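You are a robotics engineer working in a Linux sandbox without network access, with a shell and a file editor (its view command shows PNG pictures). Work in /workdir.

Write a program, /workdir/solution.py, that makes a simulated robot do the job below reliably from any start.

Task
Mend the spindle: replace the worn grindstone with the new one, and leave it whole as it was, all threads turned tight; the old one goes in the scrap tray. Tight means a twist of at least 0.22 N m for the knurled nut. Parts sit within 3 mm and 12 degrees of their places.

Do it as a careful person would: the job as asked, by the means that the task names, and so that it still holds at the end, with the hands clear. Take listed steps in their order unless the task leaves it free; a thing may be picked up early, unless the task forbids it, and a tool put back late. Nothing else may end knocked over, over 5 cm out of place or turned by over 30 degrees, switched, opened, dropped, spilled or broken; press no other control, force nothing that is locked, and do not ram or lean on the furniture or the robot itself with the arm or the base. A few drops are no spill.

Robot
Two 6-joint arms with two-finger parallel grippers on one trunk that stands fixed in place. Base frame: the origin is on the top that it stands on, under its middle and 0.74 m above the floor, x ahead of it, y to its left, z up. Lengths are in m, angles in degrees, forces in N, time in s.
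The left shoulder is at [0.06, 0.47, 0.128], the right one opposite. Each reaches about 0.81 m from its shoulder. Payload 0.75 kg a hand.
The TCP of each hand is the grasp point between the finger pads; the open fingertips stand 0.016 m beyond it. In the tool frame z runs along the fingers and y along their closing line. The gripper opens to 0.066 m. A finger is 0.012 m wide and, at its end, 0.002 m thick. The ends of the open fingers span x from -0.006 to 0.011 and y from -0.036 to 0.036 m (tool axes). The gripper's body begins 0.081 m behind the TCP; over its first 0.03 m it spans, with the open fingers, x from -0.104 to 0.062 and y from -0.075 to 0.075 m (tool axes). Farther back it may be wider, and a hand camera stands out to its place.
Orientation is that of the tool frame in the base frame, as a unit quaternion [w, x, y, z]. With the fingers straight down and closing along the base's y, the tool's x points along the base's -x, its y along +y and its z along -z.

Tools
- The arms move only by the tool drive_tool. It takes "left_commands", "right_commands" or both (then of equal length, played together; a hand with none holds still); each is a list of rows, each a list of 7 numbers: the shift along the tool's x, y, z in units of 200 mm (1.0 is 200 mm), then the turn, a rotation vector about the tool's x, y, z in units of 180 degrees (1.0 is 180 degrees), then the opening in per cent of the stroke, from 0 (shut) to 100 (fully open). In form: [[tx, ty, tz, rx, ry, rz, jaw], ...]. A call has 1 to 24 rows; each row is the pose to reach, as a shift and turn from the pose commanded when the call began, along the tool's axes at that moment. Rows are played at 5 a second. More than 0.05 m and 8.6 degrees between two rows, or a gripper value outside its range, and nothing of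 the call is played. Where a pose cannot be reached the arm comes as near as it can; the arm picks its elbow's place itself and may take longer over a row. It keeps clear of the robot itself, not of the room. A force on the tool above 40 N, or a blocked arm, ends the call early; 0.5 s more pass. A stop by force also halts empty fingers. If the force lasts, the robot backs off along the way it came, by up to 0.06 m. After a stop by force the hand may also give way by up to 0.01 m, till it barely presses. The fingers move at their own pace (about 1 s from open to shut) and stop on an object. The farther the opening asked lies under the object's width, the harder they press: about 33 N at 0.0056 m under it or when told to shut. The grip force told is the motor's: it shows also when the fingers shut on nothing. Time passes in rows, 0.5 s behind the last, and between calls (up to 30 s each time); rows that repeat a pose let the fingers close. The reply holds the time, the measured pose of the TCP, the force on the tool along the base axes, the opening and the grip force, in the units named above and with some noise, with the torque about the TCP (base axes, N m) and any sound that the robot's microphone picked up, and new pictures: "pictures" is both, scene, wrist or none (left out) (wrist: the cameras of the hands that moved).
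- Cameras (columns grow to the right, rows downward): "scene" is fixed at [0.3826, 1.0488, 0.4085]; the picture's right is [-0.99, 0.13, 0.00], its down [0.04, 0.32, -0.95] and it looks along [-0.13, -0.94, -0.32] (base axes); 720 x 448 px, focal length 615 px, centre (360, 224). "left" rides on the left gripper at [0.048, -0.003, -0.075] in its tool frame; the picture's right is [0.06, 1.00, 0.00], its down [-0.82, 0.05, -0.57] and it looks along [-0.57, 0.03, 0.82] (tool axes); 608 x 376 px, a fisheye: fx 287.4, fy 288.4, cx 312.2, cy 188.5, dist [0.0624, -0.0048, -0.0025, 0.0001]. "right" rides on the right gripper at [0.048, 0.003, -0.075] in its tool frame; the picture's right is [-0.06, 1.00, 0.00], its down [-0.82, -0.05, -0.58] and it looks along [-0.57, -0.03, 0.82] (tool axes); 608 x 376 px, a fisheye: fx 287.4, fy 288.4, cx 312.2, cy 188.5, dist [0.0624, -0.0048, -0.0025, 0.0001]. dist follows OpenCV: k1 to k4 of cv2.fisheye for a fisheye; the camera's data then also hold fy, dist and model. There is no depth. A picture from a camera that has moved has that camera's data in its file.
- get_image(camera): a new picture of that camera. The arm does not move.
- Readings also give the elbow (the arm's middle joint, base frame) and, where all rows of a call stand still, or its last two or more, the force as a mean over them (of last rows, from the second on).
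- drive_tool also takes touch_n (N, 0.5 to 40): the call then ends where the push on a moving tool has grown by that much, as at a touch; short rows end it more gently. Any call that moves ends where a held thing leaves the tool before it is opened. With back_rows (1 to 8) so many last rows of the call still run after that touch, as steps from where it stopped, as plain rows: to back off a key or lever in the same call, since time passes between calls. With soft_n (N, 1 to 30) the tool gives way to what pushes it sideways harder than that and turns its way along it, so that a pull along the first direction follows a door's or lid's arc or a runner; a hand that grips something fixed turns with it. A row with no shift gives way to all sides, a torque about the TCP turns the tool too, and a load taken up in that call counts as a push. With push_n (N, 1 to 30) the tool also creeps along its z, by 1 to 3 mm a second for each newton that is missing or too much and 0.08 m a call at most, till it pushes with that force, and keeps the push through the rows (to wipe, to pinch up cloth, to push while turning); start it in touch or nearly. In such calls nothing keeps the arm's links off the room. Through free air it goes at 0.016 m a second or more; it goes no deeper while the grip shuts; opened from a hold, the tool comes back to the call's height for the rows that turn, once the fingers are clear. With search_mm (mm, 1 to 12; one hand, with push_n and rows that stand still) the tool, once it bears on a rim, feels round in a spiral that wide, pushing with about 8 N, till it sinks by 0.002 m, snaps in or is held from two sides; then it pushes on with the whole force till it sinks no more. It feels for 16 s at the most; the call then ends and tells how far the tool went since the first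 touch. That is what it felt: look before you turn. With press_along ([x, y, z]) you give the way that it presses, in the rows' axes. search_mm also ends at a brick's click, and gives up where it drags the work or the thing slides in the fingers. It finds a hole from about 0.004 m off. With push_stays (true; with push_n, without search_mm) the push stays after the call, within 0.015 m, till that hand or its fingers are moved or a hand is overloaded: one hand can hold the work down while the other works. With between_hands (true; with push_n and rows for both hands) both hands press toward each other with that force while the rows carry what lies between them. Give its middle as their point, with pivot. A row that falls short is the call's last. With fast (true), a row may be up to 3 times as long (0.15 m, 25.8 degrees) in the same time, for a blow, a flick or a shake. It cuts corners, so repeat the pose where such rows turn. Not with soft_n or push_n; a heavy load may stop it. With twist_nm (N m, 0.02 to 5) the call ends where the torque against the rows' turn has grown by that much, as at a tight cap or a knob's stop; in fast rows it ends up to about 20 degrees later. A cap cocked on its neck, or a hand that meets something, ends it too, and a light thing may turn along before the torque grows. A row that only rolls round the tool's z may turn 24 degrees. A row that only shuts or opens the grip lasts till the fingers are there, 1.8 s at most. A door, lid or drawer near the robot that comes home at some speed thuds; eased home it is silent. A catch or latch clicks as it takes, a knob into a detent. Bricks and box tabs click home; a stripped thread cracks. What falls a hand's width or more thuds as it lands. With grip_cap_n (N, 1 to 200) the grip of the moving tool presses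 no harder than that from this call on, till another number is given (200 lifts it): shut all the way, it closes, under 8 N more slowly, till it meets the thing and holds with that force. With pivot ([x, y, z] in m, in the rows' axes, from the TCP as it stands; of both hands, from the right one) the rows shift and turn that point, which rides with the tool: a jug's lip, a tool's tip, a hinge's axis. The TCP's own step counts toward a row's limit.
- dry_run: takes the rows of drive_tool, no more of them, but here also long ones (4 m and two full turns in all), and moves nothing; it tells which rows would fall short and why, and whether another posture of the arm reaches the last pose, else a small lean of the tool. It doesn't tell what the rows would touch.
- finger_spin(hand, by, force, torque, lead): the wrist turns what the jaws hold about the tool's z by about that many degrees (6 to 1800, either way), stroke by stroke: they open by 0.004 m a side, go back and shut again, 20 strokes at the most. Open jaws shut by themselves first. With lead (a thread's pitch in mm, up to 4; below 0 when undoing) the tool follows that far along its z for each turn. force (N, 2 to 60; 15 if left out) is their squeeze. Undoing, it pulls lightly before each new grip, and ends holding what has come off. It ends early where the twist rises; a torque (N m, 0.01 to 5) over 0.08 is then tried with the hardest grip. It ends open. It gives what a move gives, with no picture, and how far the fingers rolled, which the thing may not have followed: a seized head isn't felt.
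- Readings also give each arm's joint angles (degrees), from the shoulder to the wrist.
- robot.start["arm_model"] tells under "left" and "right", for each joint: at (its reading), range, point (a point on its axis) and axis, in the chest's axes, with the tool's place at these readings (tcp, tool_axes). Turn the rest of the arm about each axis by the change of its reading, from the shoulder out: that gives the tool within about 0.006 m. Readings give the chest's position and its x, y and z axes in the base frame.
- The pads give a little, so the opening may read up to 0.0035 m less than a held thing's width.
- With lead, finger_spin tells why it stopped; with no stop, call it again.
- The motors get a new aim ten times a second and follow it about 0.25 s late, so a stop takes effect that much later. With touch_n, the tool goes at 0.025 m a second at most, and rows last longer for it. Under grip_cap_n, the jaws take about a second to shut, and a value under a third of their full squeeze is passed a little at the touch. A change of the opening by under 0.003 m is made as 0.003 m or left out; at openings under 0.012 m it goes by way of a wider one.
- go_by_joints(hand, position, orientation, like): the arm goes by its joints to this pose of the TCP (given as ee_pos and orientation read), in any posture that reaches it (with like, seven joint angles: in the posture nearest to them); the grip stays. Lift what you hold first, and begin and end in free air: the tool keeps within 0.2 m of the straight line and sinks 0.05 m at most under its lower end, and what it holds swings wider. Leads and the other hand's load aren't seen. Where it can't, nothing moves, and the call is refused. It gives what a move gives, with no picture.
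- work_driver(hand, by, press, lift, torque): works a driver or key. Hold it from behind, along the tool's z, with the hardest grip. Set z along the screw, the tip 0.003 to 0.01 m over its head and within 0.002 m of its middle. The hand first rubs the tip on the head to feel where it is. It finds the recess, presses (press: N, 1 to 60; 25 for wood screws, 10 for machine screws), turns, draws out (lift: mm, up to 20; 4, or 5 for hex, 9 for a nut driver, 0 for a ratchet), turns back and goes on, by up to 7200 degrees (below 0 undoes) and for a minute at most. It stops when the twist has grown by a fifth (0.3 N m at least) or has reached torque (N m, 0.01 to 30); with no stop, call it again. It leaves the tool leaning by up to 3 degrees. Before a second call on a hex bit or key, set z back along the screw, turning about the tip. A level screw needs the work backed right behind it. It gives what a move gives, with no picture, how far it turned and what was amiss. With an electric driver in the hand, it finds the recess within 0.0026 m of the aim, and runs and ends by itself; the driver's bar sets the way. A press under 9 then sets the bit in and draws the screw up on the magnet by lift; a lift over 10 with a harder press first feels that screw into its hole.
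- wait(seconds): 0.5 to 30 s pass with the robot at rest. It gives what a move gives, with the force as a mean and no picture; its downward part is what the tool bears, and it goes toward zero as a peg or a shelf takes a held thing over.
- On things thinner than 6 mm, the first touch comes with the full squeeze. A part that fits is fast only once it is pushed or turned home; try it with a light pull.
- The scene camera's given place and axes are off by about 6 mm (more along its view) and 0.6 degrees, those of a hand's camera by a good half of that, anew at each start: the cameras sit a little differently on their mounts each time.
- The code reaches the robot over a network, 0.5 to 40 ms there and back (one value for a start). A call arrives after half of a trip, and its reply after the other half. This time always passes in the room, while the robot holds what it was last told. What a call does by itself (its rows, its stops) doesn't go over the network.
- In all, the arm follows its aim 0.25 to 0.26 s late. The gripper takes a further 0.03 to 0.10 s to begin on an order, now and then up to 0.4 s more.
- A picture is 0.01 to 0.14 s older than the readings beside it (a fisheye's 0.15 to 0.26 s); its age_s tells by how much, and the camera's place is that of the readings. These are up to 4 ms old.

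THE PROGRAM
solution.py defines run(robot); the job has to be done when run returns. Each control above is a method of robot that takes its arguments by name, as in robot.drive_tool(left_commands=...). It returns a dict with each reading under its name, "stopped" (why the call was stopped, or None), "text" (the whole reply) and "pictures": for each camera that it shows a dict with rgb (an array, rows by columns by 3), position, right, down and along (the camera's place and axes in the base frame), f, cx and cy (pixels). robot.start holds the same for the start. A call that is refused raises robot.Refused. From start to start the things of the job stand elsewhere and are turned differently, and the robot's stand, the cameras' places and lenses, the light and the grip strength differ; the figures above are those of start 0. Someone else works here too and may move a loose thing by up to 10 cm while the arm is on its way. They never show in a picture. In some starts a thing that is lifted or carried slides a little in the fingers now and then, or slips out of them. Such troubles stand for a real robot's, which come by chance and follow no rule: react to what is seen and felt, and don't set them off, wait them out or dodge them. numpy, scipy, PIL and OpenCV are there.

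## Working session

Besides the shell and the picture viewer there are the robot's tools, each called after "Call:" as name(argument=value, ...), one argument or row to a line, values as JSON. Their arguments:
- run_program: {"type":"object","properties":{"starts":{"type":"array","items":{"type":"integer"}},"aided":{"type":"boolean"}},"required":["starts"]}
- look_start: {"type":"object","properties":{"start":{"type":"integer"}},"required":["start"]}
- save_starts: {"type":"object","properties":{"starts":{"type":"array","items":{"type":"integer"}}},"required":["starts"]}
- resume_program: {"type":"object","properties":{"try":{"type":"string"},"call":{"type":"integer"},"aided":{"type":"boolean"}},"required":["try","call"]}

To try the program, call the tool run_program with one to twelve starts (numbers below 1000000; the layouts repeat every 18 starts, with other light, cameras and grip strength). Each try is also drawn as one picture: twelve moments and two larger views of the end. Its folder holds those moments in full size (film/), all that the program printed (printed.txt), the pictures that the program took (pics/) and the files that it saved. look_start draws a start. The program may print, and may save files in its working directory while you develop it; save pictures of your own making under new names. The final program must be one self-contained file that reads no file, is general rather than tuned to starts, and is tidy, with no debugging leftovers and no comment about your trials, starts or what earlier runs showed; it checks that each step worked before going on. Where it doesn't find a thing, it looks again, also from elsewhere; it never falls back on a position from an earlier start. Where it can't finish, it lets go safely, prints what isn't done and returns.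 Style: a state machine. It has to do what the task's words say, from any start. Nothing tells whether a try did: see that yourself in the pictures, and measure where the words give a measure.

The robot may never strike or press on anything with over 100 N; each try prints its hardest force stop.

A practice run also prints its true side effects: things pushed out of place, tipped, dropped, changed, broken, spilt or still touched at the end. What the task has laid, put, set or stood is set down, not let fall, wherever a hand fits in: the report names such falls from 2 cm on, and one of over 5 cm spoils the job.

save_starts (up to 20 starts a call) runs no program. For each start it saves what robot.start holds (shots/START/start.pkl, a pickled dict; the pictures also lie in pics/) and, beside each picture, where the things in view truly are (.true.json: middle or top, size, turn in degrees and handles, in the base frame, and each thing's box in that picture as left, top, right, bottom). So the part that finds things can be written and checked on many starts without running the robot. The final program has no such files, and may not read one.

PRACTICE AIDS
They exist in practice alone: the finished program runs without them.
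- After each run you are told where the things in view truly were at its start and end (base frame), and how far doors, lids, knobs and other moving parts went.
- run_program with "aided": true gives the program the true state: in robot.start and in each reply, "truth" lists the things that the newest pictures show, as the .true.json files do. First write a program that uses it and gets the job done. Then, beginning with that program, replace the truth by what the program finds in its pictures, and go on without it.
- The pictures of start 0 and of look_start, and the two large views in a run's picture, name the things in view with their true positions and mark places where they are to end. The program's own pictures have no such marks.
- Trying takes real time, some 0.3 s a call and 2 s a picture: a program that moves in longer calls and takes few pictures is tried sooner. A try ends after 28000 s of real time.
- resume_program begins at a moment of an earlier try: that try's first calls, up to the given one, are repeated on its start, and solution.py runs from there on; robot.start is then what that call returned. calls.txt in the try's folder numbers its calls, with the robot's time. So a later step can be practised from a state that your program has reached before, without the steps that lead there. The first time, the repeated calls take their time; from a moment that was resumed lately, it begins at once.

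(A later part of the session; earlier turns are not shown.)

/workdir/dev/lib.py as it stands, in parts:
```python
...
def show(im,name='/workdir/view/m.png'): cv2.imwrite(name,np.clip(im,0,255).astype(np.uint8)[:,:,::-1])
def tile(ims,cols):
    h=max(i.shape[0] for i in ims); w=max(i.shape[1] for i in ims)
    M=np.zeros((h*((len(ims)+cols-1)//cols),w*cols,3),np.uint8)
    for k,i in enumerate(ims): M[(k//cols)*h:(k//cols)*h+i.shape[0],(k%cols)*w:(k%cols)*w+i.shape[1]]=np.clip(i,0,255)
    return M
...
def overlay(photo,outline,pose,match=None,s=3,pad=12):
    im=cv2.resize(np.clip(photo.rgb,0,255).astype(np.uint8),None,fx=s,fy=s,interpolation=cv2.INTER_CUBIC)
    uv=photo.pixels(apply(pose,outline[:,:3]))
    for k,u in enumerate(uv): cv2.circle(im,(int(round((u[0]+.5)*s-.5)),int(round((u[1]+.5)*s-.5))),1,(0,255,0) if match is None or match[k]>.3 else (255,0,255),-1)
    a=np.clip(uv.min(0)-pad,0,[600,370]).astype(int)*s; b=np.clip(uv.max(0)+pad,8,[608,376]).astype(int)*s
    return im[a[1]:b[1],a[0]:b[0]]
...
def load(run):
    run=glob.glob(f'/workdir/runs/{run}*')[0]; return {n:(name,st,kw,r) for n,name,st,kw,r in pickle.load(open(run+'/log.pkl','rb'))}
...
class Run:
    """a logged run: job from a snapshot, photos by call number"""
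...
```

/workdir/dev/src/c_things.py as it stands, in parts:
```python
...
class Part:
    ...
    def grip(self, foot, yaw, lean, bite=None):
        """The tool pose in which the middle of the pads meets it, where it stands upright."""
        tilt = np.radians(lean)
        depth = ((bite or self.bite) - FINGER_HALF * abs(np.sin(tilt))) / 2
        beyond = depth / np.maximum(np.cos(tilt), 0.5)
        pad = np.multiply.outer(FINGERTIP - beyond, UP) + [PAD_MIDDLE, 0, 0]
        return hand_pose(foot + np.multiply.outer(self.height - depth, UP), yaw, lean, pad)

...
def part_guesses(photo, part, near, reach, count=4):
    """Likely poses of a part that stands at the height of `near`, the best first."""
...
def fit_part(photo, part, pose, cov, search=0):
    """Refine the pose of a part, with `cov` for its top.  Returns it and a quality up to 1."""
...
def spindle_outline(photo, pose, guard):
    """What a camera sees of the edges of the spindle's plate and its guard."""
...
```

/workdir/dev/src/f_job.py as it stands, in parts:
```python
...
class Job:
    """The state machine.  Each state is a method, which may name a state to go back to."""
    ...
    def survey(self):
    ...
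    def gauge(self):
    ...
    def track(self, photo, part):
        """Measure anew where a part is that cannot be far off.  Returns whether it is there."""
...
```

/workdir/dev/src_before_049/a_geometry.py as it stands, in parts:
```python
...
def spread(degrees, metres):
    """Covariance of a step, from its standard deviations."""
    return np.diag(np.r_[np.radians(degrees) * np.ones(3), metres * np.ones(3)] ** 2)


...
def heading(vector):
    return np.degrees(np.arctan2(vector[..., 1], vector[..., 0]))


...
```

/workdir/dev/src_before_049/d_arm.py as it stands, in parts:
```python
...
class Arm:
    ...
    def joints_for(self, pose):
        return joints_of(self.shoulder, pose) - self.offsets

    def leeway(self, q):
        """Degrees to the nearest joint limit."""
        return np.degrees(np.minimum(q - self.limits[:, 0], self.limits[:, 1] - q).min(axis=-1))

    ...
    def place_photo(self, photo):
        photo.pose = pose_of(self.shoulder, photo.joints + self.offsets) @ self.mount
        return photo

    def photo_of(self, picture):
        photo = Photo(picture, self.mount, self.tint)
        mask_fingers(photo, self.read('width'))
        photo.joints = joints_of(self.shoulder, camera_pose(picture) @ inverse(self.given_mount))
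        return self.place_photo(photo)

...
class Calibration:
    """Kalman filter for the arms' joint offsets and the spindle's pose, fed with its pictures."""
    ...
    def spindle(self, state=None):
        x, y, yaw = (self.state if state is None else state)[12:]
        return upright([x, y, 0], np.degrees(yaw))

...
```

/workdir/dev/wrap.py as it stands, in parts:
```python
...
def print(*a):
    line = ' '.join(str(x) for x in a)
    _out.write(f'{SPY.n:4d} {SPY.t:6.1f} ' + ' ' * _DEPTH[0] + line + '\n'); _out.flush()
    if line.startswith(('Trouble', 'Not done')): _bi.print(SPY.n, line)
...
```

View /workdir/view/m.png

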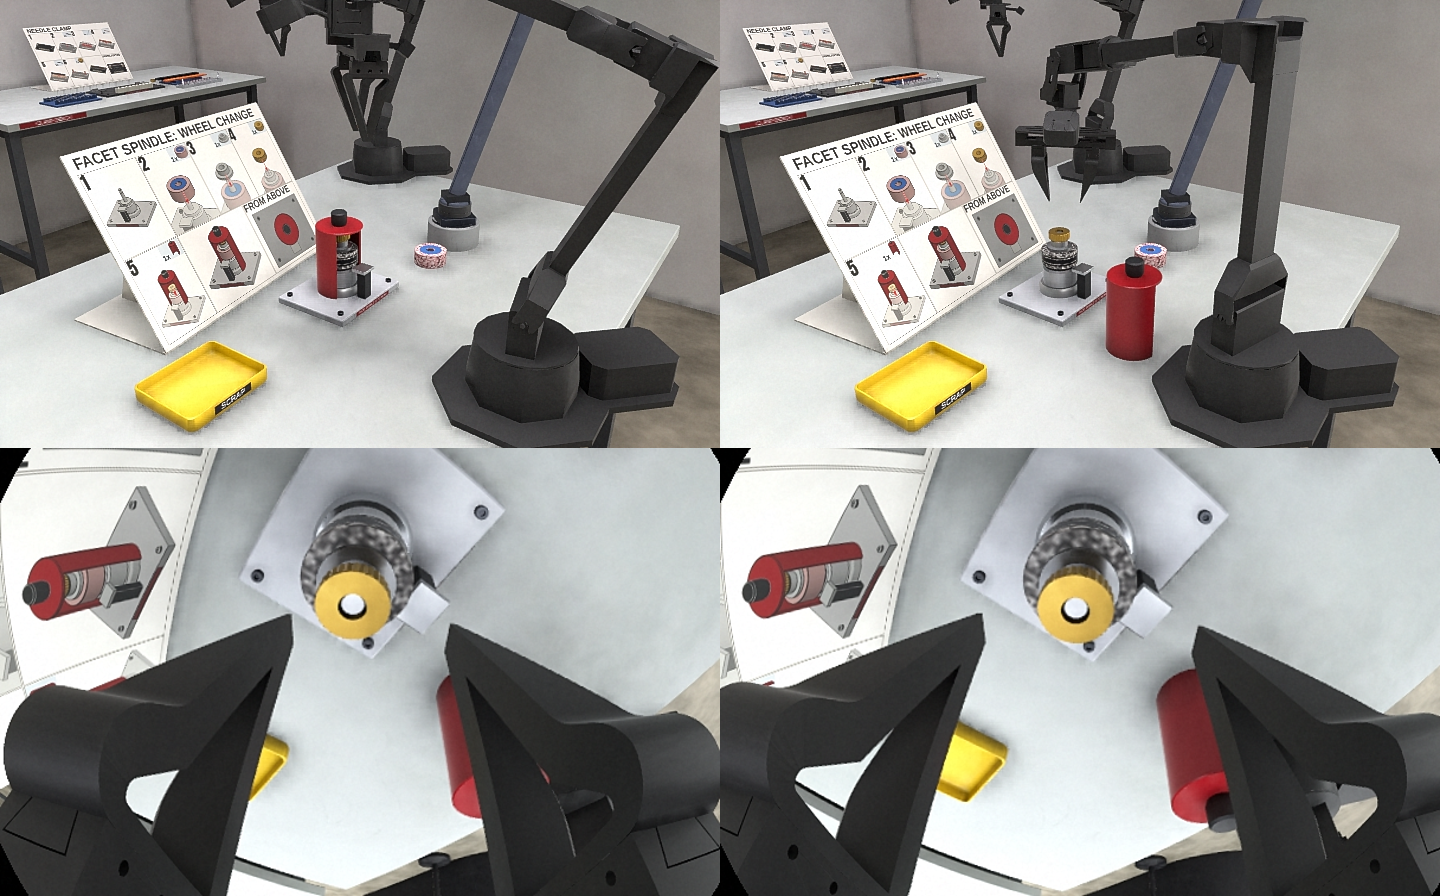

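```bash
cd /workdir && cat dev/build.sh && dev/build.sh dev && wc -l solution.py && cat dev/o.sh dev/resume.sh && ls dev
```

```text
#!/bin/bash
# build.sh            -> final solution.py
# build.sh dev [file] -> with the logging wrapper (and an optional experiment that redefines run)
cd /workdir
cat dev/src/*.py > solution.py
if [ "$1" = dev ]; then cat $2 dev/wrap.py >> solution.py; fi
python3 -m py_compile solution.py && rm -rf __pycache__ && wc -l solution.py
2265 solution.py
2265 solution.py
#!/bin/bash
# compact trace: o.sh 036_start109 from to
awk -v a=${2:-0} -v b=${3:-99999} '$1>=a && $1<=b' /workdir/runs/$1*/out.txt | grep -vE "fit_part|find_tray|learn |travel \.|^ *[0-9]+ +[0-9.]+ += \. *$|look_at|find_lying" | sed -E 's/^ *([0-9]+) +[0-9.]+ +/\1 /' | cut -c1-${4:-150}
#!/bin/bash
# resume.sh <snapshot file> [experiment]
cd /workdir; dev/build.sh dev $2; sed -i "s#^RESUME = None#RESUME = '$(realpath $1)'#" solution.py
ba.py
base0.py
build.sh
cam.py
e1.py
e10.py
e11.py
e12.py
e13.py
e14.py
e15.py
e2.py
e3.py
e4.py
e5.py
e6.py
e7.py
e8.py
e9.py
ed.py
final_v1.py
fingers.py
g.pkl
kin.py
lib.py
lying.py
mont.py
o.sh
replay.py
resume.sh
scan.py
shots.py
slips.py
src
src_before_049
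src_v1
src_v2
src_v3
src_v3b
surv.py
t1.py
t2.py
t_11.py
t_137.py
t_137b.py
t_137c.py
t_219.py
t_axis.py
t_cal.py
t_drops.py
t_fric.py
t_fric2.py
t_gap.py
t_hold.py
t_leaf.py
t_leaf2.py
t_lying.py
t_mc.py
t_mcg.py
t_mcp.py
t_mcw.py
t_moved.py
t_new.py
t_nopose.py
t_parts.py
t_plan.py
t_right.py
t_ring.py
t_slide.py
t_someone.py
t_start.py
t_stray.py
t_wide.py
t_wring.py
t_yaw.py
tags.py
tumbled.pkl
wrap.py
x1.py
x10.py
x2.py
x3.py
x4.py
x5.py
x6.py
x7.py
x8.py
x9.py
```

Call:
run_program(
  starts=[1024],
  aided=true,
)

```text
start 1024: the program ran to its end; ended at 626 s after 549 calls; force stops 0; side effects: none; picture: runs/054_start1024/film.png
truly, at the start (base frame, m): new grindstone middle [0.069, 0.082, 0.013], turned 17.0 degrees; clamp flange middle [0.247, 0.177, 0.093], turned -135.0 degrees; knurled nut middle [0.247, 0.177, 0.107], turned -135.0 degrees; wheel guard middle [0.248, 0.177, 0.08], turned -135.0 degrees; worn grindstone middle [0.247, 0.177, 0.074], turned -135.0 degrees; scrap tray top [0.453, 0.396, 0.004], turned -135.0 degrees; scrap tray middle [0.453, 0.396, 0.011], turned -135.0 degrees; leaflet middle [0.453, 0.085, 0.133], turned -128.0 degrees
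truly, at the end (base frame, m): new grindstone middle [0.248, 0.177, 0.074], turned -21.0 degrees; clamp flange middle [0.248, 0.176, 0.093], turned -135.0 degrees; knurled nut middle [0.247, 0.177, 0.107], turned -60.0 degrees; wheel guard middle [0.248, 0.177, 0.08], turned -135.0 degrees; worn grindstone middle [0.458, 0.397, 0.017], turned -65.0 degrees; scrap tray top [0.453, 0.396, 0.004], turned -135.0 degrees; scrap tray middle [0.453, 0.396, 0.011], turned -135.0 degrees; leaflet middle [0.453, 0.085, 0.133], turned -128.0 degrees
calls 549 t 626.5 real 1015 from 22:40:39 cpu 40
```

```bash
cd /workdir && cp dev/final_v1.py solution.py && dev/o.sh 054_start1024 30 100 220 | head -80; cat dev/replay.py; cat runs/053_start1024/pics/083_left.json; ls runs/054_start1024 | head -30
```

```text
30 track . guard = True (251.3,179.7,12.4) err(3.3,2.7,0.4) tilt 0 yaw -135.0
36 settle left (252.5,177.5,169.4) y-60/l-0 = None miss (-0.4,0.4,0.9) 0.2deg
37 track . guard = True (251.0,179.5,13.1) err(3.0,2.5,1.1) tilt 0 yaw -135.0
43 lower left (252.3,177.3,149.6) y-60/l-0 5 = False miss (-0.4,0.7,-1.9) F [-1.3, 1.5, -0.2]
45 check_hold left guard = . hold (-1.2,1.2,133.4) w 0.0245 tip 1.1 err(4.1,0.7,1.4) tilt 0 yaw -135.0
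45 = True w 0.0245 hold (-1.2,1.2,133.4)
46 ** stopped: None heard: pop
46 = left 
46 park left spindle
46 choose_spot left spindle = (260.0,360.0,0.0)@-135 
48 check_hold left guard = . hold (-0.9,1.3,133.8) w 0.0245 tip 0.1 err(4.4,3.2,-0.1) tilt 1 yaw -135.0
48 set_down left (260.0,360.0,0.0)@-135
56 lower left (260.3,358.2,115.8) y-60/l1 5 = True miss (0.1,-0.2,17.8) F [2.0, -1.2, 6.9]
56 put guard (260.4,359.6,-0.2)@-135 = None tilt 0 to 145 mid (260.4,359.6,67.3) true (256.0,357.0,68.0) tilt 1
58 let_go left table = None 
58 nut_off 
58 unscrew 
58 take_hold left nut (252.1,182.3,120.0) y80/l-0 0.048
61 stray_red . . guard = 4.655e-05 (260.4,359.6,-0.2) err(5.4,1.6,-0.2) tilt 0 yaw -135.0
62 track . nut = True (250.3,180.7,100.6) err(3.3,3.7,0.6) tilt 0 yaw -135.0
68 settle left (250.7,183.2,136.6) y80/l-0 = None miss (0.1,0.3,1.5) 0.3deg
69 track . nut = True (249.7,180.7,100.0) err(2.7,3.7,-0.0) tilt 0 yaw -135.0
74 lower left (250.1,183.2,120.0) y80/l-0 5 = False miss (0.6,0.1,1.1) F [-0.9, -0.2, 2.2]
76 check_hold left nut = . hold (2.7,0.2,18.5) w 0.033 tip 0.0 err(2.4,3.7,1.2) tilt 0 yaw -135.0
76 = True w 0.033 hold (2.7,0.2,18.5)
80 track . nut = True (249.1,179.4,101.5) err(2.1,2.4,1.5) tilt 0 yaw -135.0
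86 turn_nut 160 440 = False foot (249.1,179.4,102.8) F [2.3, -1.9, 5.3] w 0.033 err(2.1,2.4,1.8) tilt 0 yaw 145.0
90 track . nut = True (249.5,179.3,103.1) err(2.5,2.3,2.1) tilt 0 yaw 145.0
94 turn_nut 160 440 = False foot (249.5,179.3,104.4) F [-0.3, 0.9, 0.3] w 0.032 err(2.5,2.3,1.4) tilt 0 yaw 65.0
98 track . nut = True (249.3,179.7,104.2) err(2.3,2.7,1.2) tilt 0 yaw 65.0
"""replay a logged run through the current source (as long as the kinds of calls agree)"""
from lib import *
class End(BaseException): pass
class Replay:
    class Refused(Exception): pass
    def __init__(s,run,stop=10**9):
        s.L=load(run); s.n=0; s.stop=stop
        d=glob.glob(f'/workdir/runs/{run}*')[0]; st=d.split('start')[1]
        s.start=pickle.load(open(d+'/start.pkl','rb')) if os.path.exists(d+'/start.pkl') else pickle.load(open(f'/workdir/shots/{st}/start.pkl','rb'))
    def __getattr__(s,name):
        def call(**kw):
            s.n+=1
            if s.n>s.stop or s.n not in s.L or s.L[s.n][0]!=name: raise End(f'{s.n} {name}')
            return s.L[s.n][3]
        return call
if __name__=='__main__':
    import cProfile,pstats
    rb=Replay(sys.argv[1],int(sys.argv[2])); j=Job(rb); pr=cProfile.Profile(); pr.enable()
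    try: j.run()
    except End as e: print('end',e)
    pr.disable(); pstats.Stats(pr).sort_stats('cumtime').print_stats(32)
{"position": [0.2288, 0.1221, 0.249], "right": [-0.9912, 0.128, 0.0326], "down": [0.1231, 0.8057, 0.5794], "along": [0.0479, 0.5784, -0.8143], "f": 287.4, "cx": 312.2, "cy": 188.5, "fy": 288.4, "dist": [0.0624, -0.0048, -0.0025, 0.0001], "model": "fisheye", "age_s": 0.215}calls.txt
film
film.png
log.pkl
out.txt
pics
printed.txt
snap_0_survey.pkl
snap_174_flange_off.pkl
snap_208_worn_out.pkl
snap_21_gauge.pkl
snap_244_new_in.pkl
snap_28_guard_off.pkl
snap_324_flange_on.pkl
snap_360_nut_on.pkl
snap_396_nut_down.pkl
snap_465_nut_tight.pkl
snap_479_guard_on.pkl
snap_544_check.pkl
snap_548_leave.pkl
snap_58_nut_off.pkl
solution.py
start.pkl
```

```bash
cd /workdir/dev && cat > t_1024.py <<'E'
from lib import *
from PIL import Image
R=Run('054_start1024','nut_off'); job=R.job
arm=job.worker; print('stroke',job.stroke,job.nut_lean,'offsets',np.degrees(arm.offsets)); print(np.degrees(arm.limits))
g=job.nut.grip(job.nut.foot,job.stroke[1],job.nut_lean); print(np.degrees(arm.joints_for(g)),arm.leeway(arm.joints_for(g)))
# the failed try, from its own pictures
D='/workdir/runs/053_start1024/pics/'
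def P(n):
    d=json.load(open(D+n+'.json')); d['rgb']=np.array(Image.open(D+n+'.png').convert('RGB')); return d
st=pickle.load(open(R.dir+'/start.pkl','rb'))
names=sorted(f[len(D):-4] for f in glob.glob(D+'*.png'))
seq=[n for n in names if not n.startswith('000')]
print(seq)
class Rob:
    Refused=Refused
    start=st
    def get_image(s,camera):
        n=seq.pop(0); assert n.endswith(camera),(n,camera); print('  pic',n); return {'pictures':{camera:P(n)}}
j=Job(Rob())
j.go=lambda arm,pose: None
j.survey()
print(j.gauge())
print('spindle',j.room.spindle[:3,3],'stroke',j.stroke,j.nut_lean,np.degrees(j.worker.offsets))
arm=j.worker; nut=j.nut
g=nut.grip(nut.foot,j.stroke[1],j.nut_lean); print(np.degrees(arm.joints_for(g)),arm.leeway(arm.joints_for(g)))
start=nut.foot
for n in ('083_left','087_left','090_left','093_left'):
    nut.yaw=heading(-g[:3,0])
    ph=arm.photo_of(P(n)); pose,q=fit_part(ph,nut,nut.pose,spread(0.1,0.002),search=12)
    ok=j.track(ph,nut); g2=nut.grip(nut.foot,j.stroke[1],j.nut_lean)
    print(n,ok,q,nut.foot,np.degrees(arm.joints_for(g2)),arm.leeway(arm.joints_for(g2)))
E
python3 t_1024.py
```

```text
stroke (np.int64(160), np.int64(440)) 0 offsets [-1.8528  0.2034 -0.2563  4.7435 -0.4622 -0.0671]
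[[ -76.7     100.    ]
 [-104.       70.    ]
 [  23.3099  151.3099]
 [-175.      175.    ]
 [-105.      126.    ]
 [-175.      175.    ]]
[ -54.4172    0.8479  110.0901   -4.7435   69.5771 -136.2029] 22.282792832873454
['002_left', '004_left', '007_left', '009_left', '011_left', '015_right', '017_right', '020_right', '022_right', '024_right', '027_right', '031_left', '033_left', '036_left', '047_left', '052_left', '061_left', '065_left', '082_scene', '083_left', '086_scene', '087_left', '089_scene', '090_left', '092_scene', '093_left', '095_scene', '096_left', '098_scene', '099_left']
  pic 002_left
  pic 004_left
  pic 007_left
  pic 009_left
  pic 011_left
  pic 015_right
  pic 017_right
  pic 020_right
  pic 022_right
  pic 024_right
  pic 027_right
  pic 031_left
  pic 033_left
None
spindle [0.2362 0.1726 0.    ] stroke (np.int64(160), np.int64(440)) 0 [ 0.1426 -1.2585  1.5756  1.2093 -1.5116 -0.2694]
[ -59.2291    1.9288  108.7269   -1.2093   70.5388 -138.8171] 17.47086323614851
083_left False 0.26099939683025425 [0.2362 0.1726 0.1   ] [ -59.2291    1.9288  108.7269   -1.2093   70.5388 -138.8171] 17.47086323614851
087_left False 0.294354927939029 [0.2362 0.1726 0.1   ] [ -59.2291    1.9288  108.7269   -1.2093   70.5388 -138.8171] 17.47086323614851
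090_left False 0.2594722153042987 [0.2362 0.1726 0.1   ] [ -59.2291    1.9288  108.7269   -1.2093   70.5388 -138.8171] 17.47086323614851
093_left False 0.26821115658372185 [0.2362 0.1726 0.1   ] [ -59.2291    1.9288  108.7269   -1.2093   70.5388 -138.8171] 17.47086323614851
```

```bash
cd /workdir/dev && sed -n 1,60p ../runs/054_start1024/out.txt | cut -c1-220; cat >> t_1024.py <<'E'
for n in ('083_left',):
    ph=arm.photo_of(P(n))
    for s,pose in part_guesses(ph,nut,nut.foot,0.04): print(s,pose[:3,3],fit_part(ph,nut,pose,spread(0.1,0.002))[1])
# calibration in detail
seq=[n for n in names if not n.startswith('000')]
old=Calibration.learn; ims=[]
def learn(s,arm,photo,near):
    r=old(s,arm,photo,near); print('learn',arm.side,r,np.degrees(s.state[:6]),s.state[12:14],np.degrees(s.state[14]))
    if s.last_joints:
        o=spindle_outline(arm.place_photo(photo),s.spindle(),s.guard)
        try: ims.append(cv2.resize(overlay(photo,o,s.spindle()),(480,400)))
        except Exception as e: pass
    return r
Calibration.learn=learn
j=Job(Rob()); j.go=lambda arm,pose: None
j.survey(); j.gauge(); show(tile(ims,4))
E
python3 t_1024.py | grep -v pic | tail -22
```

```text
   0    0.0 survey 
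   1    2.0  travel . left (380.0,370.0,320.0) y-15/l-0 = None miss (0.5,1.8,-1.8)
   3    4.0  travel . left (270.0,250.0,320.0) y-20/l-0 = None miss (-0.7,-3.6,-2.1)
   5    6.6  travel . left (200.0,200.0,360.0) y35/l30 = None miss (-3.2,2.5,6.1)
   7    8.9  travel . left (150.0,200.0,320.0) y-15/l18 = None miss (1.3,1.5,-1.4)
   9   11.3  travel . left (200.0,300.0,320.0) y-70/l12 = None miss (0.7,-2.4,-4.2)
  11   14.7  travel . left (300.0,420.0,325.0) y-0/l-0 = None miss (-0.1,1.4,-0.1)
  12   16.4  travel . right (380.0,-370.0,320.0) y15/l-0 = None miss (0.8,-0.6,-2.7)
  14   18.4  travel . right (270.0,-250.0,320.0) y20/l-0 = None miss (-1.0,1.6,-1.7)
  16   20.9  travel . right (200.0,-200.0,360.0) y-35/l30 = None miss (-1.1,-2.7,4.6)
  18   23.3  travel . right (150.0,-200.0,320.0) y15/l18 = None miss (0.4,0.8,2.4)
  20   25.7  travel . right (200.0,-300.0,320.0) y70/l12 = None miss (0.2,1.5,-4.5)
  21   25.7  find_tray . [..] 0.55 = ((441.7,374.0,0.0)@48, 0.9705) true (453.0,396.0,11.0)
  21   25.7  find_tray . [..] 0.55 = ((419.0,374.0,0.0)@42, 0.7734) true (453.0,396.0,11.0)
  21   25.7  find_tray . [..] 0.55 = ((424.7,374.0,0.0)@42, 0.9357) true (453.0,396.0,11.0)
  21   25.7  find_tray . [..] 0.55 = ((413.3,379.7,0.0)@42, 0.1042) true (453.0,396.0,11.0)
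  21   25.7  find_tray . [..] 0.55 = ((413.3,379.7,0.0)@48, 0.8797) true (453.0,396.0,11.0)
  21   25.7  find_tray . [..] 0.55 = ((192.3,136.0,0.0)@30, 5.358e-08) true (453.0,396.0,11.0)
  21   25.7  find_tray . [..] 0.55 = ((396.3,34.0,0.0)@132, 2.143e-07) true (453.0,396.0,11.0)
  21   25.7  find_tray . [..] 0.55 = ((447.3,430.7,0.0)@132, 0.2021) true (453.0,396.0,11.0)
  21   25.7  find_tray . [..] 0.55 = ((237.7,62.3,0.0)@18, 1.34e-07) true (453.0,396.0,11.0)
  21   25.7  find_tray . [..] 0.55 = ((28.0,-22.7,0.0)@24, 9.377e-08) true (453.0,396.0,11.0)
  21   25.7 gauge 
  21   25.7  look_at right (235.3,170.1,62.0) 25 -110
  22   37.9   travel . right (208.1,15.6,302.9) y80/l-20 = None miss (1.8,0.2,-3.0)
  23   37.9  = . 
  23   37.9  learn . right . (235.3,170.1,12.0) = True 
  23   37.9  learn . left . (241.9,182.3,12.0) = True 
  23   37.9  learn . left . (241.9,182.3,12.0) = True 
  23   37.9  learn . left . (241.9,182.3,12.0) = True 
  23   37.9  learn . left . (241.9,182.3,12.0) = True 
  23   37.9  learn . left . (241.9,182.3,12.0) = True 
  23   37.9  learn . right . (241.9,182.3,12.0) = False 
  23   37.9  learn . right . (241.9,182.3,12.0) = False 
  23   37.9  learn . right . (241.9,182.3,12.0) = True 
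  23   37.9  learn . right . (241.9,182.3,12.0) = False 
  23   37.9  learn . right . (241.9,182.3,12.0) = False 
  23   37.9  look_at left (241.9,182.3,62.0) 30 110
  24   42.8   travel . right (300.0,-420.0,325.0) y-0/l-0 = None miss (-2.5,-0.4,2.3)
  25   45.3   travel . left (193.9,265.3,288.8) y-60/l-10 = None miss (-0.4,0.6,2.4)
  26   45.3  = . 
  26   45.3  learn . left . (241.9,182.3,12.0) = True 
  26   45.3  look_at left (251.8,179.7,62.0) 12 110
  27   47.4   travel . left (247.5,191.4,307.9) y-70/l10 = None miss (-1.0,-2.4,-1.5)
  28   47.4  = . 
  28   47.4  learn . left . (251.8,179.7,12.0) = True 
  28   47.4  find_tray . . 0.09 = ((457.3,400.0,0.0)@42, 0.9851) true (453.0,396.0,11.0)
  28   47.4  find_tray . . 0.09 = ((454.7,397.4,0.0)@48, 0.8588) true (453.0,396.0,11.0)
  28   47.4  find_tray . . 0.09 = ((459.9,400.0,0.0)@42, 0.9893) true (453.0,396.0,11.0)
  28   47.4  find_tray . . 0.09 = ((444.3,392.2,0.0)@132, 0.1117) true (453.0,396.0,11.0)
  28   47.4  find_tray . . 0.09 = ((459.9,400.0,0.0)@42, 0.997) true (453.0,396.0,11.0)
  28   47.4  find_tray . . 0.09 = ((441.7,374.0,0.0)@54, 4.094e-09) true (453.0,396.0,11.0)
  28   47.4  find_tray . . 0.09 = ((441.7,374.0,0.0)@0, 9.414e-09) true (453.0,396.0,11.0)
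  28   47.4  find_tray . . 0.09 = ((454.7,381.8,0.0)@42, 0.1818) true (453.0,396.0,11.0)
  28   47.4  find_tray . . 0.09 = ((441.7,374.0,0.0)@18, 1.195e-09) true (453.0,396.0,11.0)
  28   47.4  find_tray . . 0.09 = ((441.7,374.0,0.0)@138, 6.867e-09) true (453.0,396.0,11.0)
  28   47.4  find_tray . . 0.09 = ((457.3,394.8,0.0)@48, 0.8007) true (453.0,396.0,11.0)
  28   47.4   fit_part . new stone (72.8,85.1,0.0)@0 . = ((73.3,85.6,-0.7)@-0, 0.9576) 
  28   47.4  spot . new stone (44.8,71.1,0.0) 0.06 = True (73.3,85.6,-0.7) err(4.3,3.6,-0.7) tilt 0 yaw 17.0
  28   47.4  choose_stroke  = None left gauged ['right', 'left'] stroke (np.int64(160), np.int64(440)) lean 0  spindle (251.7,179.9,0.0)@-135 err(3.7,2.9,0.0) tilt 0 yaw -135.0 tray (459.9,400.0,0.0)@42 leaflet (459.2,89
[ -59.2291    1.9288  108.7269   -1.2093   70.5388 -138.8171] 17.47086323614851
083_left False 0.26099939683025425 [0.2362 0.1726 0.1   ] [ -59.2291    1.9288  108.7269   -1.2093   70.5388 -138.8171] 17.47086323614851
087_left False 0.294354927939029 [0.2362 0.1726 0.1   ] [ -59.2291    1.9288  108.7269   -1.2093   70.5388 -138.8171] 17.47086323614851
090_left False 0.2594722153042987 [0.2362 0.1726 0.1   ] [ -59.2291    1.9288  108.7269   -1.2093   70.5388 -138.8171] 17.47086323614851
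093_left False 0.26821115658372185 [0.2362 0.1726 0.1   ] [ -59.2291    1.9288  108.7269   -1.2093   70.5388 -138.8171] 17.47086323614851
0.8472237586975098 [0.244  0.1834 0.1   ] 0.9329292929292929
0.11363078270726135 [0.241  0.1726 0.1   ] 0.251834730090517
0.10246044568042745 [0.2338 0.1774 0.1   ] 0.26148592001233517
0.08399151457418341 [0.2518 0.1762 0.1   ] 0.2640820416849846
learn right True [0. 0. 0. 0. 0. 0.] [0.2415 0.1817] 45.99098411699253
learn left False [0. 0. 0. 0. 0. 0.] [0.2415 0.1817] 45.99098411699253
learn left True [ 1.5717 -0.4654  1.1298 -0.1482 -0.1322  3.6924] [0.2323 0.1784] 48.27302830084554
learn left True [ 2.0106 -1.0897  2.0809  0.6422 -1.5093 -0.3288] [0.2394 0.1728] 48.687906059897045
learn left False [ 2.0106 -1.0897  2.0809  0.6422 -1.5093 -0.3288] [0.2394 0.1728] 48.687906059897045
learn left True [ 0.8769 -0.9303  1.3783  0.4738 -1.7042  0.0948] [0.2412 0.1721] 48.48348436703375
learn right False [ 0.8769 -0.9303  1.3783  0.4738 -1.7042  0.0948] [0.2412 0.1721] 48.48348436703375
learn right False [ 0.8769 -0.9303  1.3783  0.4738 -1.7042  0.0948] [0.2412 0.1721] 48.48348436703375
learn right True [ 0.1803 -1.759   2.0517  0.7285 -1.5568  0.8403] [0.234  0.1738] 46.918771278993866
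learn right False [ 0.1803 -1.759   2.0517  0.7285 -1.5568  0.8403] [0.234  0.1738] 46.918771278993866
learn right False [ 0.1803 -1.759   2.0517  0.7285 -1.5568  0.8403] [0.234  0.1738] 46.918771278993866
learn left True [-0.2505 -1.603   1.669   0.5737 -1.7114  0.5534] [0.2345 0.1723] 47.0902903024865
learn left True [ 0.1426 -1.2585  1.5756  1.2093 -1.5116 -0.2694] [0.2362 0.1726] 46.81695303149953
```

View /workdir/view/m.png

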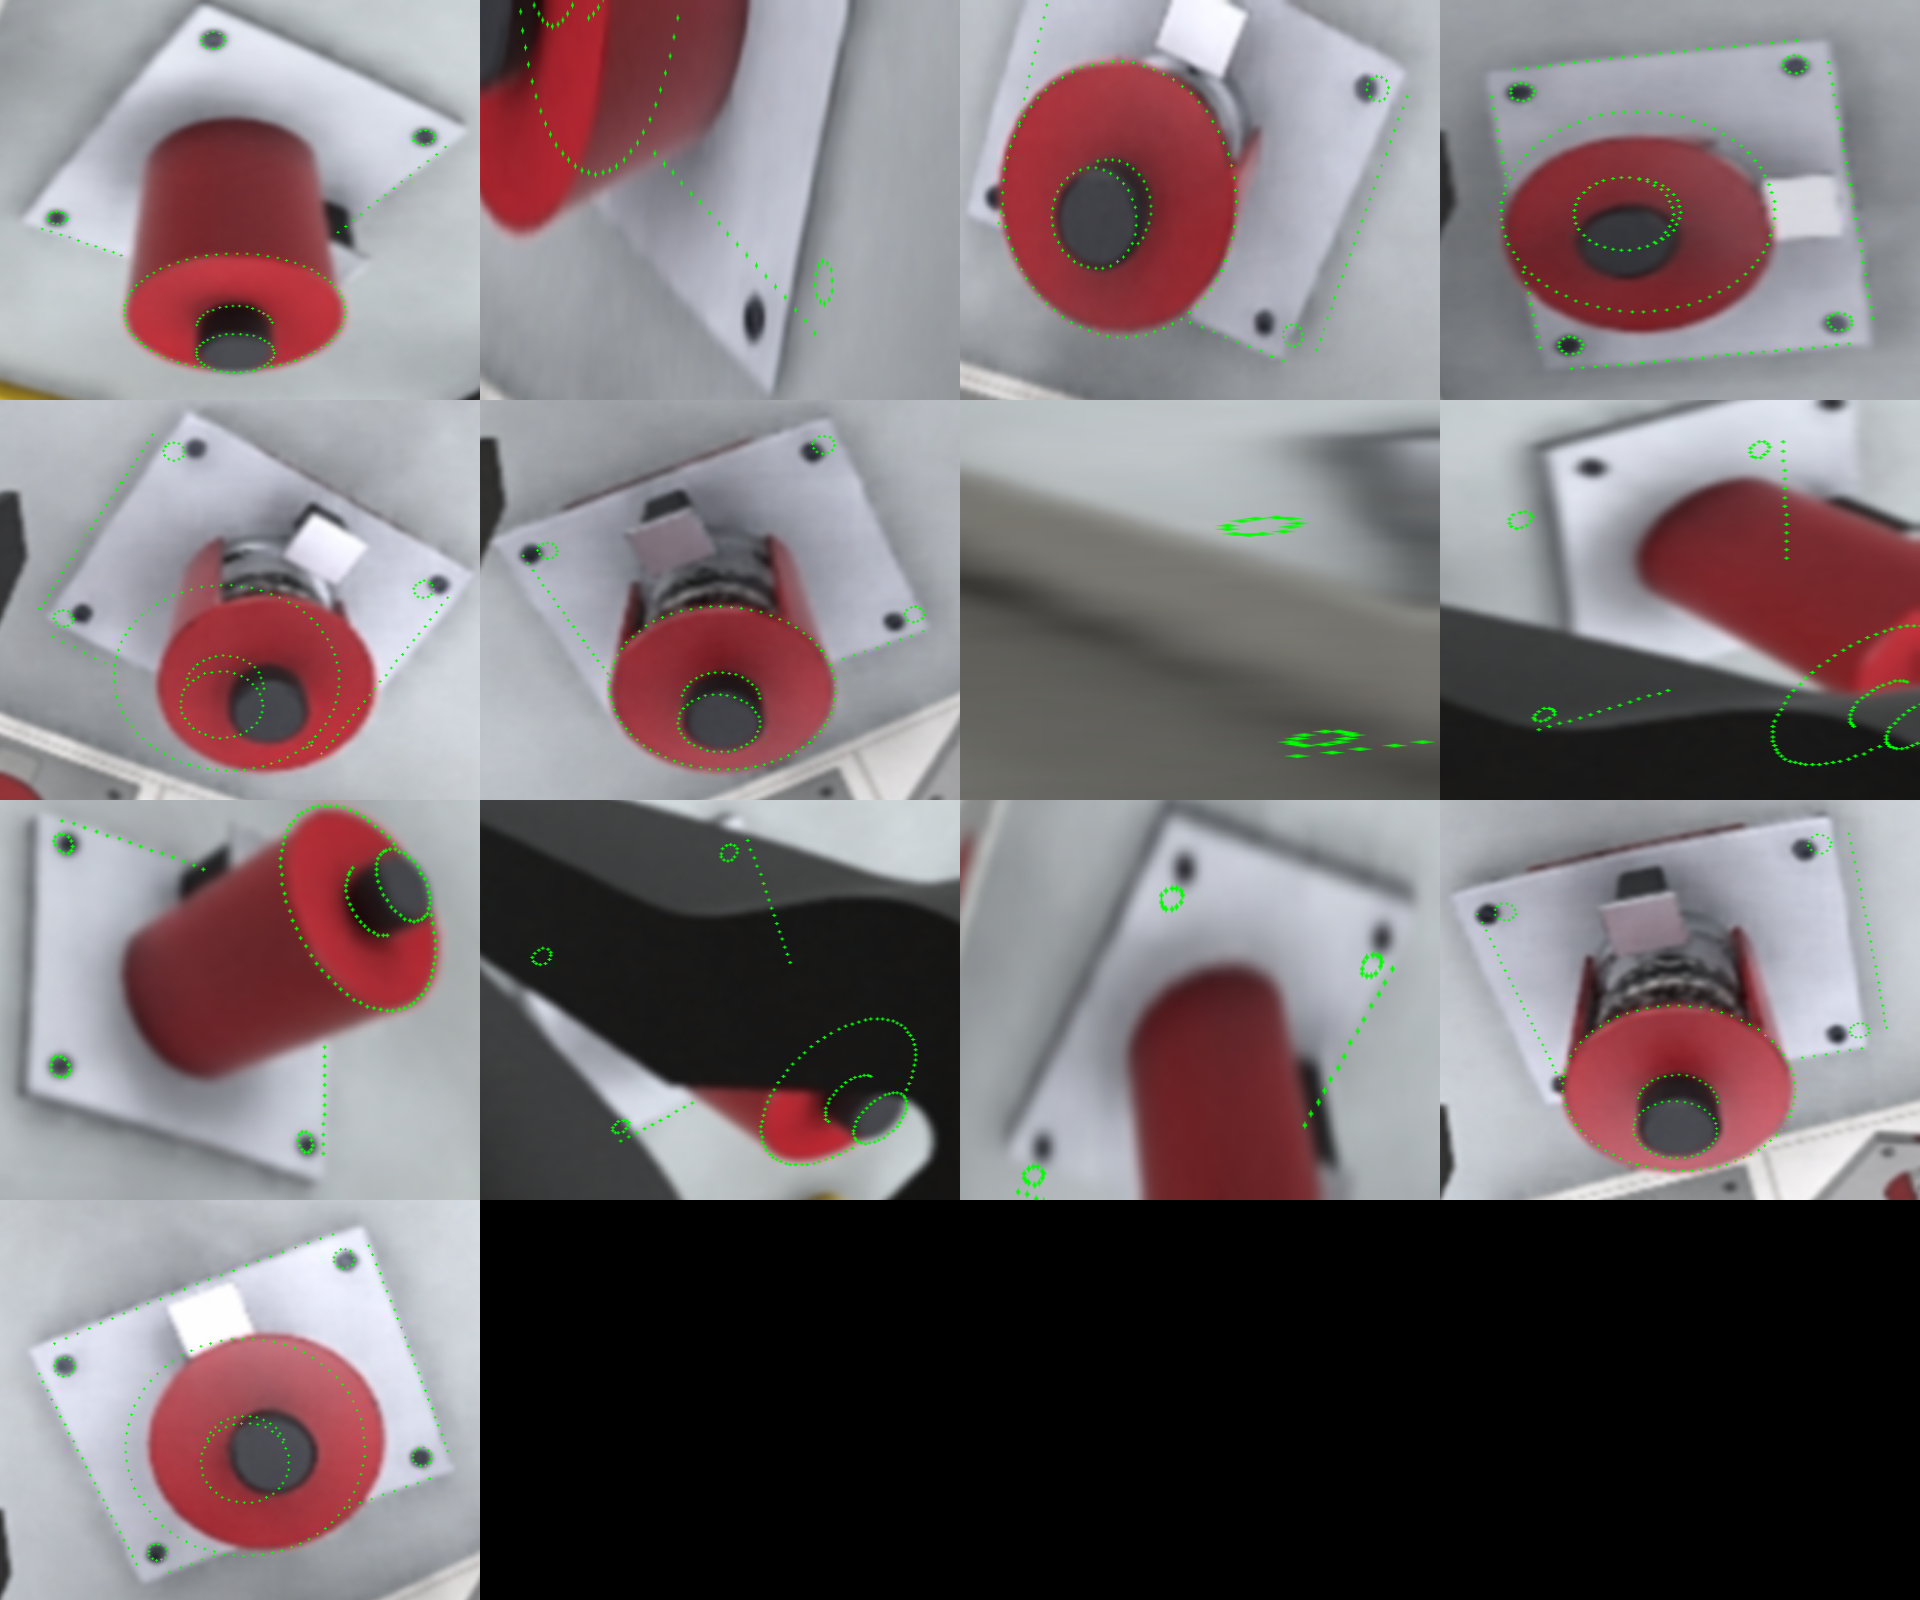

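```bash
cd /workdir && nproc && ls runs | cut -d_ -f1 | uniq -c | tail -32 | tr '\n' ' ' && ls runs/*/start.pkl | wc -l && ls shots | tr '\n' ' ' && cat dev/ed.py && cat dev/wrap.py | head -130
```

```text
2
      1 023       1 024       1 025       1 026       1 027       4 028       1 029       1 030       8 031      12 032      12 033      12 034      12 035      12 036       1 037       1 038       1 039       1 040      12 041       1 042      12 043      12 044       1 045      12 046      12 047      12 048      12 049      12 050      12 051       1 052      12 053       1 054 179
0 1 10 100 101 102 103 104 105 106 107 108 109 11 110 111 112 113 114 115 116 117 118 119 12 120 121 122 123 124 125 126 127 128 129 13 130 131 132 133 134 135 136 137 138 139 14 15 16 17 2 3 4 5 6 7 8 9 import glob
def sub(key, old, new, count=1):
    path=glob.glob(f'/workdir/dev/src/{key}_*.py')[0] if len(key)==1 else f'/workdir/dev/{key}'
    s=open(path).read(); assert old in s, (path, old[:70]); open(path,'w').write(s.replace(old,new,count))
def between(key, a, b, new):
    path=glob.glob(f'/workdir/dev/src/{key}_*.py')[0]
    s=open(path).read(); i=s.index(a); j=s.index(b,i); open(path,'w').write(s[:i]+new+s[j:])


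# ---- dev wrapper
import pickle as _pk, sys as _sys, traceback as _tb, builtins as _bi, time as _time
np.set_printoptions(precision=4, suppress=True, linewidth=170)
RESUME = None
_out = open('out.txt', 'w'); _LOG = []; _DEPTH = [0]; _NP = [0]
def print(*a):
    line = ' '.join(str(x) for x in a)
    _out.write(f'{SPY.n:4d} {SPY.t:6.1f} ' + ' ' * _DEPTH[0] + line + '\n'); _out.flush()
    if line.startswith(('Trouble', 'Not done')): _bi.print(SPY.n, line)
class _Spy:
    def __init__(s, robot):
        s._r = robot; s.start = robot.start; s.Refused = robot.Refused; s.n = 0; s.t = 0; s.truth = {}; s.seen = {}; s.pic = 0
        s.note(robot.start)
    def note(s, r):
        s.t = r.get('t', s.t)
        if r.get('pictures'): s.pic = s.n
        for t in r.get('truth', []):
            if 'centre' in t: s.truth[t['name']] = t; s.seen[t['name']] = s.pic
    def __getattr__(s, name):
        def call(**kw):
            t0 = _time.time(); r = getattr(s._r, name)(**kw); s.n += 1; s.note(r); r['real'] = _time.time() - t0
            f = _sys._getframe(1); st = []
            while f is not None:
                if f.f_code.co_name != 'traced': st.append(f.f_code.co_name)
                f = f.f_back
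            _LOG.append((s.n, name, st[:8], kw, dict(r)))
            if r.get('stopped') or r.get('heard'): print('** stopped:', r.get('stopped'), 'heard:', r.get('heard'))
            return r
        return call
_NAMES = {'worn stone': 'worn grindstone', 'new stone': 'new grindstone', 'flange': 'clamp flange', 'nut': 'knurled nut', 'guard': 'wheel guard'}
def _mm(v): return '(' + ','.join(f'{1000 * x:.1f}' for x in v) + ')'
def _err(part, foot):
    t = SPY.truth.get(_NAMES[part.name])
    if not t: return ''
    c = np.array(t['centre']); c[2] = t['foot_top_z'][0]
    return f" err{_mm(foot - c)} tilt {t.get('tilt')} yaw {t.get('yaw')}" + ('' if SPY.seen[_NAMES[part.name]] == SPY.pic else ' stale')
def _mid(part):
    t = SPY.truth.get(_NAMES[part.name])
    return f" true {_mm(t['centre'])} tilt {t.get('tilt')}" if t else ''
def _desc(p): return f"{_mm(p[:3, 3])} y{heading(-p[:3, 0]):.0f}/l{np.degrees(np.arcsin(p[2, 0])):.0f}"
def _short(a):
    if isinstance(a, Part): return a.name
    if isinstance(a, Arm): return a.side
    if isinstance(a, np.ndarray) and a.shape == (4, 4): return _desc(a) if a[2, 2] < 0 else f'{_mm(a[:3, 3])}@{heading(a[:3, 0]):.0f}'
    if isinstance(a, np.ndarray) and a.shape == (3,): return _mm(a)
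    if isinstance(a, (float, np.floating)): return f'{a:.4g}'
    if isinstance(a, list): return '[..]'
    if isinstance(a, tuple): return '(' + ', '.join(_short(x) for x in a) + ')'
    if isinstance(a, (str, int, bool, np.bool_, np.integer, State)) or a is None: return str(a)
    return '.'
def _trace(owner, name, after=None, enter=True):
    if (name not in globals()) if owner is None else not hasattr(owner, name): return
    fn = globals()[name] if owner is None else getattr(owner, name)
    def traced(*a, **k):
        shown = ' '.join(_short(x) for x in a if not isinstance(x, Job))
        if enter: print(name, shown)
        if _DEPTH[0] == 0 and owner is Job: _snap(a[0], name)
        _DEPTH[0] += 1
        try: r = fn(*a, **k)
        finally: _DEPTH[0] -= 1
        if after or not enter or r is not None: print(('= ' if enter else name + ' ' + shown + ' = ') + _short(r), after(r, *a, **k) if after else '')
        return r
    if owner is None: globals()[name] = traced
    else: setattr(owner, name, traced)
class _Pk(_pk.Pickler):
    def persistent_id(s, o):
        if o is SPY: return 'robot'
        if isinstance(o, Photo): return 'none'
        if isinstance(o, dict) and 'rgb' in o: return 'none'
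        if isinstance(o, type) and o.__name__ in globals() and globals()[o.__name__] is o: return 'g:' + o.__name__
class _Un(_pk.Unpickler):
    def persistent_load(s, i): return SPY if i == 'robot' else None if i == 'none' else globals()[i[2:]]
    def find_class(s, m, n): return SPY.Refused if n.endswith('Refused') else super().find_class(m, n)
def _snap(job, name):
    with open(f'snap_{SPY.n}_{name}.pkl', 'wb') as f: _Pk(f).dump(job)
def _install():
    for s in State:
        _trace(Job, s.name.lower())
    for n in 'recover leave look_at seek examine face_guard take bring fit_on slide_on lay_in_tray park set_down check_tray unscrew'.split(): _trace(Job, n)
    _trace(Job, 'take_hold', lambda r, j, arm, part, *a: f"w {arm.read('width')} hold {_mm(arm.hold[:3, 3])}")
    _trace(Job, 'spot', lambda r, j, ph, part, *a, **k: _mm(part.foot) + _err(part, part.foot), False)
    _trace(Job, 'track', lambda r, j, ph, part, *a, **k: _mm(part.foot) + (_err(part, part.foot) if part.tumble is None else f' tilt {tilt_of(part.pose):.0f} to {heading(part.pose[:3, 2]):.0f} mid {_mm(part.middle)}' + _mid(part)), False)
    _trace(Job, 'check_hold', lambda r, j, arm, part, *a, **k: 'hold ' + _mm(arm.hold[:3, 3]) + f" w {arm.read('width')} tip {np.degrees(np.arccos(min(1, (arm.pose() @ arm.hold)[2, 2]))):.1f}" + _err(part, (arm.pose() @ arm.hold)[:3, 3]), False)
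    _trace(Job, 'let_go', None, False); _trace(Part, 'put', lambda r, part, pose: f'tilt {tilt_of(pose):.0f} to {heading(pose[:3, 2]):.0f} mid {_mm(part.middle)}' + _mid(part), False)
    _trace(Job, 'choose_grip', None, False); _trace(Job, 'choose_spot', None, False)
    _trace(Job, 'find_shaftx', lambda r, j, *a: 'off ' + _mm(r - j.room.spindle[:3, 3] - SHAFT_TOP * UP))
    _trace(Arm, 'press', lambda r, arm, pose, *a: 'miss ' + _mm((arm.pose() - pose)[:3, 3]) + f' F {[c[4]["left_wrist_force" if arm.side == "left" else "right_wrist_force"][2] for c in _LOG[-8:] if "t" in c[4]]}', False)
    _trace(Arm, 'wring', None, False); _trace(Arm, 'drag', lambda r, arm, *a: f"F {arm.read('wrist_force')} w {arm.read('width')} true {_mid(arm.load)}", False); _trace(Arm, 'comes_up', lambda r, arm, *a: f'F {[c[4][arm.side + "_wrist_force"][2] for c in _LOG[-5:] if "t" in c[4]]}', False)
    _trace(None, 'find_tray', lambda r, *a: 'true ' + _mm(SPY.truth['scrap tray']['centre']) if 'scrap tray' in SPY.truth else '', False); _trace(Arm, 'feel_for_hole', lambda r, arm: _desc(arm.pose()), False)
    _trace(Job, 'choose_stroke', lambda r, j: f'{j.worker.side} gauged {[a.side for a in j.gauged]} stroke {j.stroke} lean {j.nut_lean} ' + f' spindle {_short(j.room.spindle)}' + _err(j.guard, j.guard.foot) + f' tray {_short(j.room.tray)} leaflet {_short(j.room.leaflet and j.room.leaflet.pose)} spots {len(j.room.spots)} offs {np.round(np.degrees(j.arms[0].offsets), 2)} offs_r {np.round(np.degrees(j.arms[1].offsets), 2)}', False)
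    _trace(Job, 'turn_nut', lambda r, j, *a, **k: f'foot {_mm(j.nut.foot)} F {j.worker.read("wrist_force")} w {j.worker.read("width")}' + _err(j.nut, j.nut.foot), False)
    _trace(Arm, 'settle', lambda r, arm, pose: 'miss ' + _mm((arm.pose() - pose)[:3, 3]) + f' {angle_between(arm.pose(), pose):.1f}deg', False)
    _trace(Arm, 'lower', lambda r, arm, pose, *a, **k: 'miss ' + _mm((arm.pose() - pose)[:3, 3]) + f' F {arm.read("wrist_force")}', False)
    _trace(Room, 'travel', lambda r, room, arm, pose, *a, **k: 'miss ' + _mm((arm.pose() - pose)[:3, 3]), False)
    _trace(Calibration, 'learn', None, False); _trace(None, 'stray_red', lambda r, pic, known, guard: _mm(guard.foot) + _err(guard, guard.foot), False)
    _trace(None, 'fit_part', None, False)
    _trace(None, 'find_lying', lambda r, photos, part, *a: ' '.join(f'[t{tilt_of(p):.0f} {_mm(p[:3, 3])} q{q:.2f} w{w:.0f}]' for p, q, w in r[:3]), False)
_run = run
def run(robot):
    global SPY
    SPY = _Spy(robot); _pk.dump(dict(robot.start), open('start.pkl', 'wb')); _install(); t0 = _time.time()
    try:
        if RESUME:
            job = _Un(open(RESUME, 'rb')).load(); _, n, name = RESUME.split('/')[-1][:-4].split('_', 2); SPY.n = int(n)
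            job.room.stand = Room(job.arms, job.parts).stand; job.robot = SPY
            if not hasattr(job, 'known_red'): job.known_red = red_patches(_pk.load(open(RESUME.rsplit('/', 1)[0] + '/start.pkl', 'rb'))['pictures']['scene'])
            job.setbacks = dict.fromkeys(State, 0); job.state = State[name.upper()]; job.run()
        else: _run(SPY)
    except BaseException:
        print(_tb.format_exc()); _bi.print(_tb.format_exc()[-600:])
    finally:
        _pk.dump(_LOG, open('log.pkl', 'wb'))
        _bi.print('calls', SPY.n, 't', SPY.t, 'real', round(_time.time() - t0), 'from', _time.strftime('%H:%M:%S', _time.gmtime(t0)), 'cpu', round(_time.process_time()))
```

Call:
save_starts(
  starts=[1008,1009,1010,1011,1012,1013,1014,1015,1016,1017,1018,1019,1020,1021,1022,1023,1024,1025,1026,1027],
)

```text
shots/1008: start.pkl, pics/000_scene.true.json, pics/000_right.true.json, pics/000_left.true.json
shots/1009: start.pkl, pics/000_scene.true.json, pics/000_right.true.json, pics/000_left.true.json
shots/1010: start.pkl, pics/000_scene.true.json, pics/000_right.true.json, pics/000_left.true.json
shots/1011: start.pkl, pics/000_scene.true.json, pics/000_right.true.json, pics/000_left.true.json
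shots/1012: start.pkl, pics/000_scene.true.json, pics/000_right.true.json, pics/000_left.true.json
shots/1013: start.pkl, pics/000_scene.true.json, pics/000_right.true.json, pics/000_left.true.json
shots/1014: start.pkl, pics/000_scene.true.json, pics/000_right.true.json, pics/000_left.true.json
shots/1015: start.pkl, pics/000_scene.true.json, pics/000_right.true.json, pics/000_left.true.json
shots/1016: start.pkl, pics/000_scene.true.json, pics/000_right.true.json, pics/000_left.true.json
shots/1017: start.pkl, pics/000_scene.true.json, pics/000_right.true.json, pics/000_left.true.json
shots/1018: start.pkl, pics/000_scene.true.json, pics/000_right.true.json, pics/000_left.true.json
shots/1019: start.pkl, pics/000_scene.true.json, pics/000_right.true.json, pics/000_left.true.json
shots/1020: start.pkl, pics/000_scene.true.json, pics/000_right.true.json, pics/000_left.true.json
shots/1021: start.pkl, pics/000_scene.true.json, pics/000_right.true.json, pics/000_left.true.json
shots/1022: start.pkl, pics/000_scene.true.json, pics/000_right.true.json, pics/000_left.true.json
shots/1023: start.pkl, pics/000_scene.true.json, pics/000_right.true.json, pics/000_left.true.json
shots/1024: start.pkl, pics/000_scene.true.json, pics/000_right.true.json, pics/000_left.true.json
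shots/1025: start.pkl, pics/000_scene.true.json, pics/000_right.true.json, pics/000_left.true.json
shots/1026: start.pkl, pics/000_scene.true.json, pics/000_right.true.json, pics/000_left.true.json
shots/1027: start.pkl, pics/000_scene.true.json, pics/000_right.true.json, pics/000_left.true.json
```

Call:
save_starts(
  starts=[1028,1029,1030,1031],
)

```text
shots/1028: start.pkl, pics/000_scene.true.json, pics/000_right.true.json, pics/000_left.true.json
shots/1029: start.pkl, pics/000_scene.true.json, pics/000_right.true.json, pics/000_left.true.json
shots/1030: start.pkl, pics/000_scene.true.json, pics/000_right.true.json, pics/000_left.true.json
shots/1031: start.pkl, pics/000_scene.true.json, pics/000_right.true.json, pics/000_left.true.json
```

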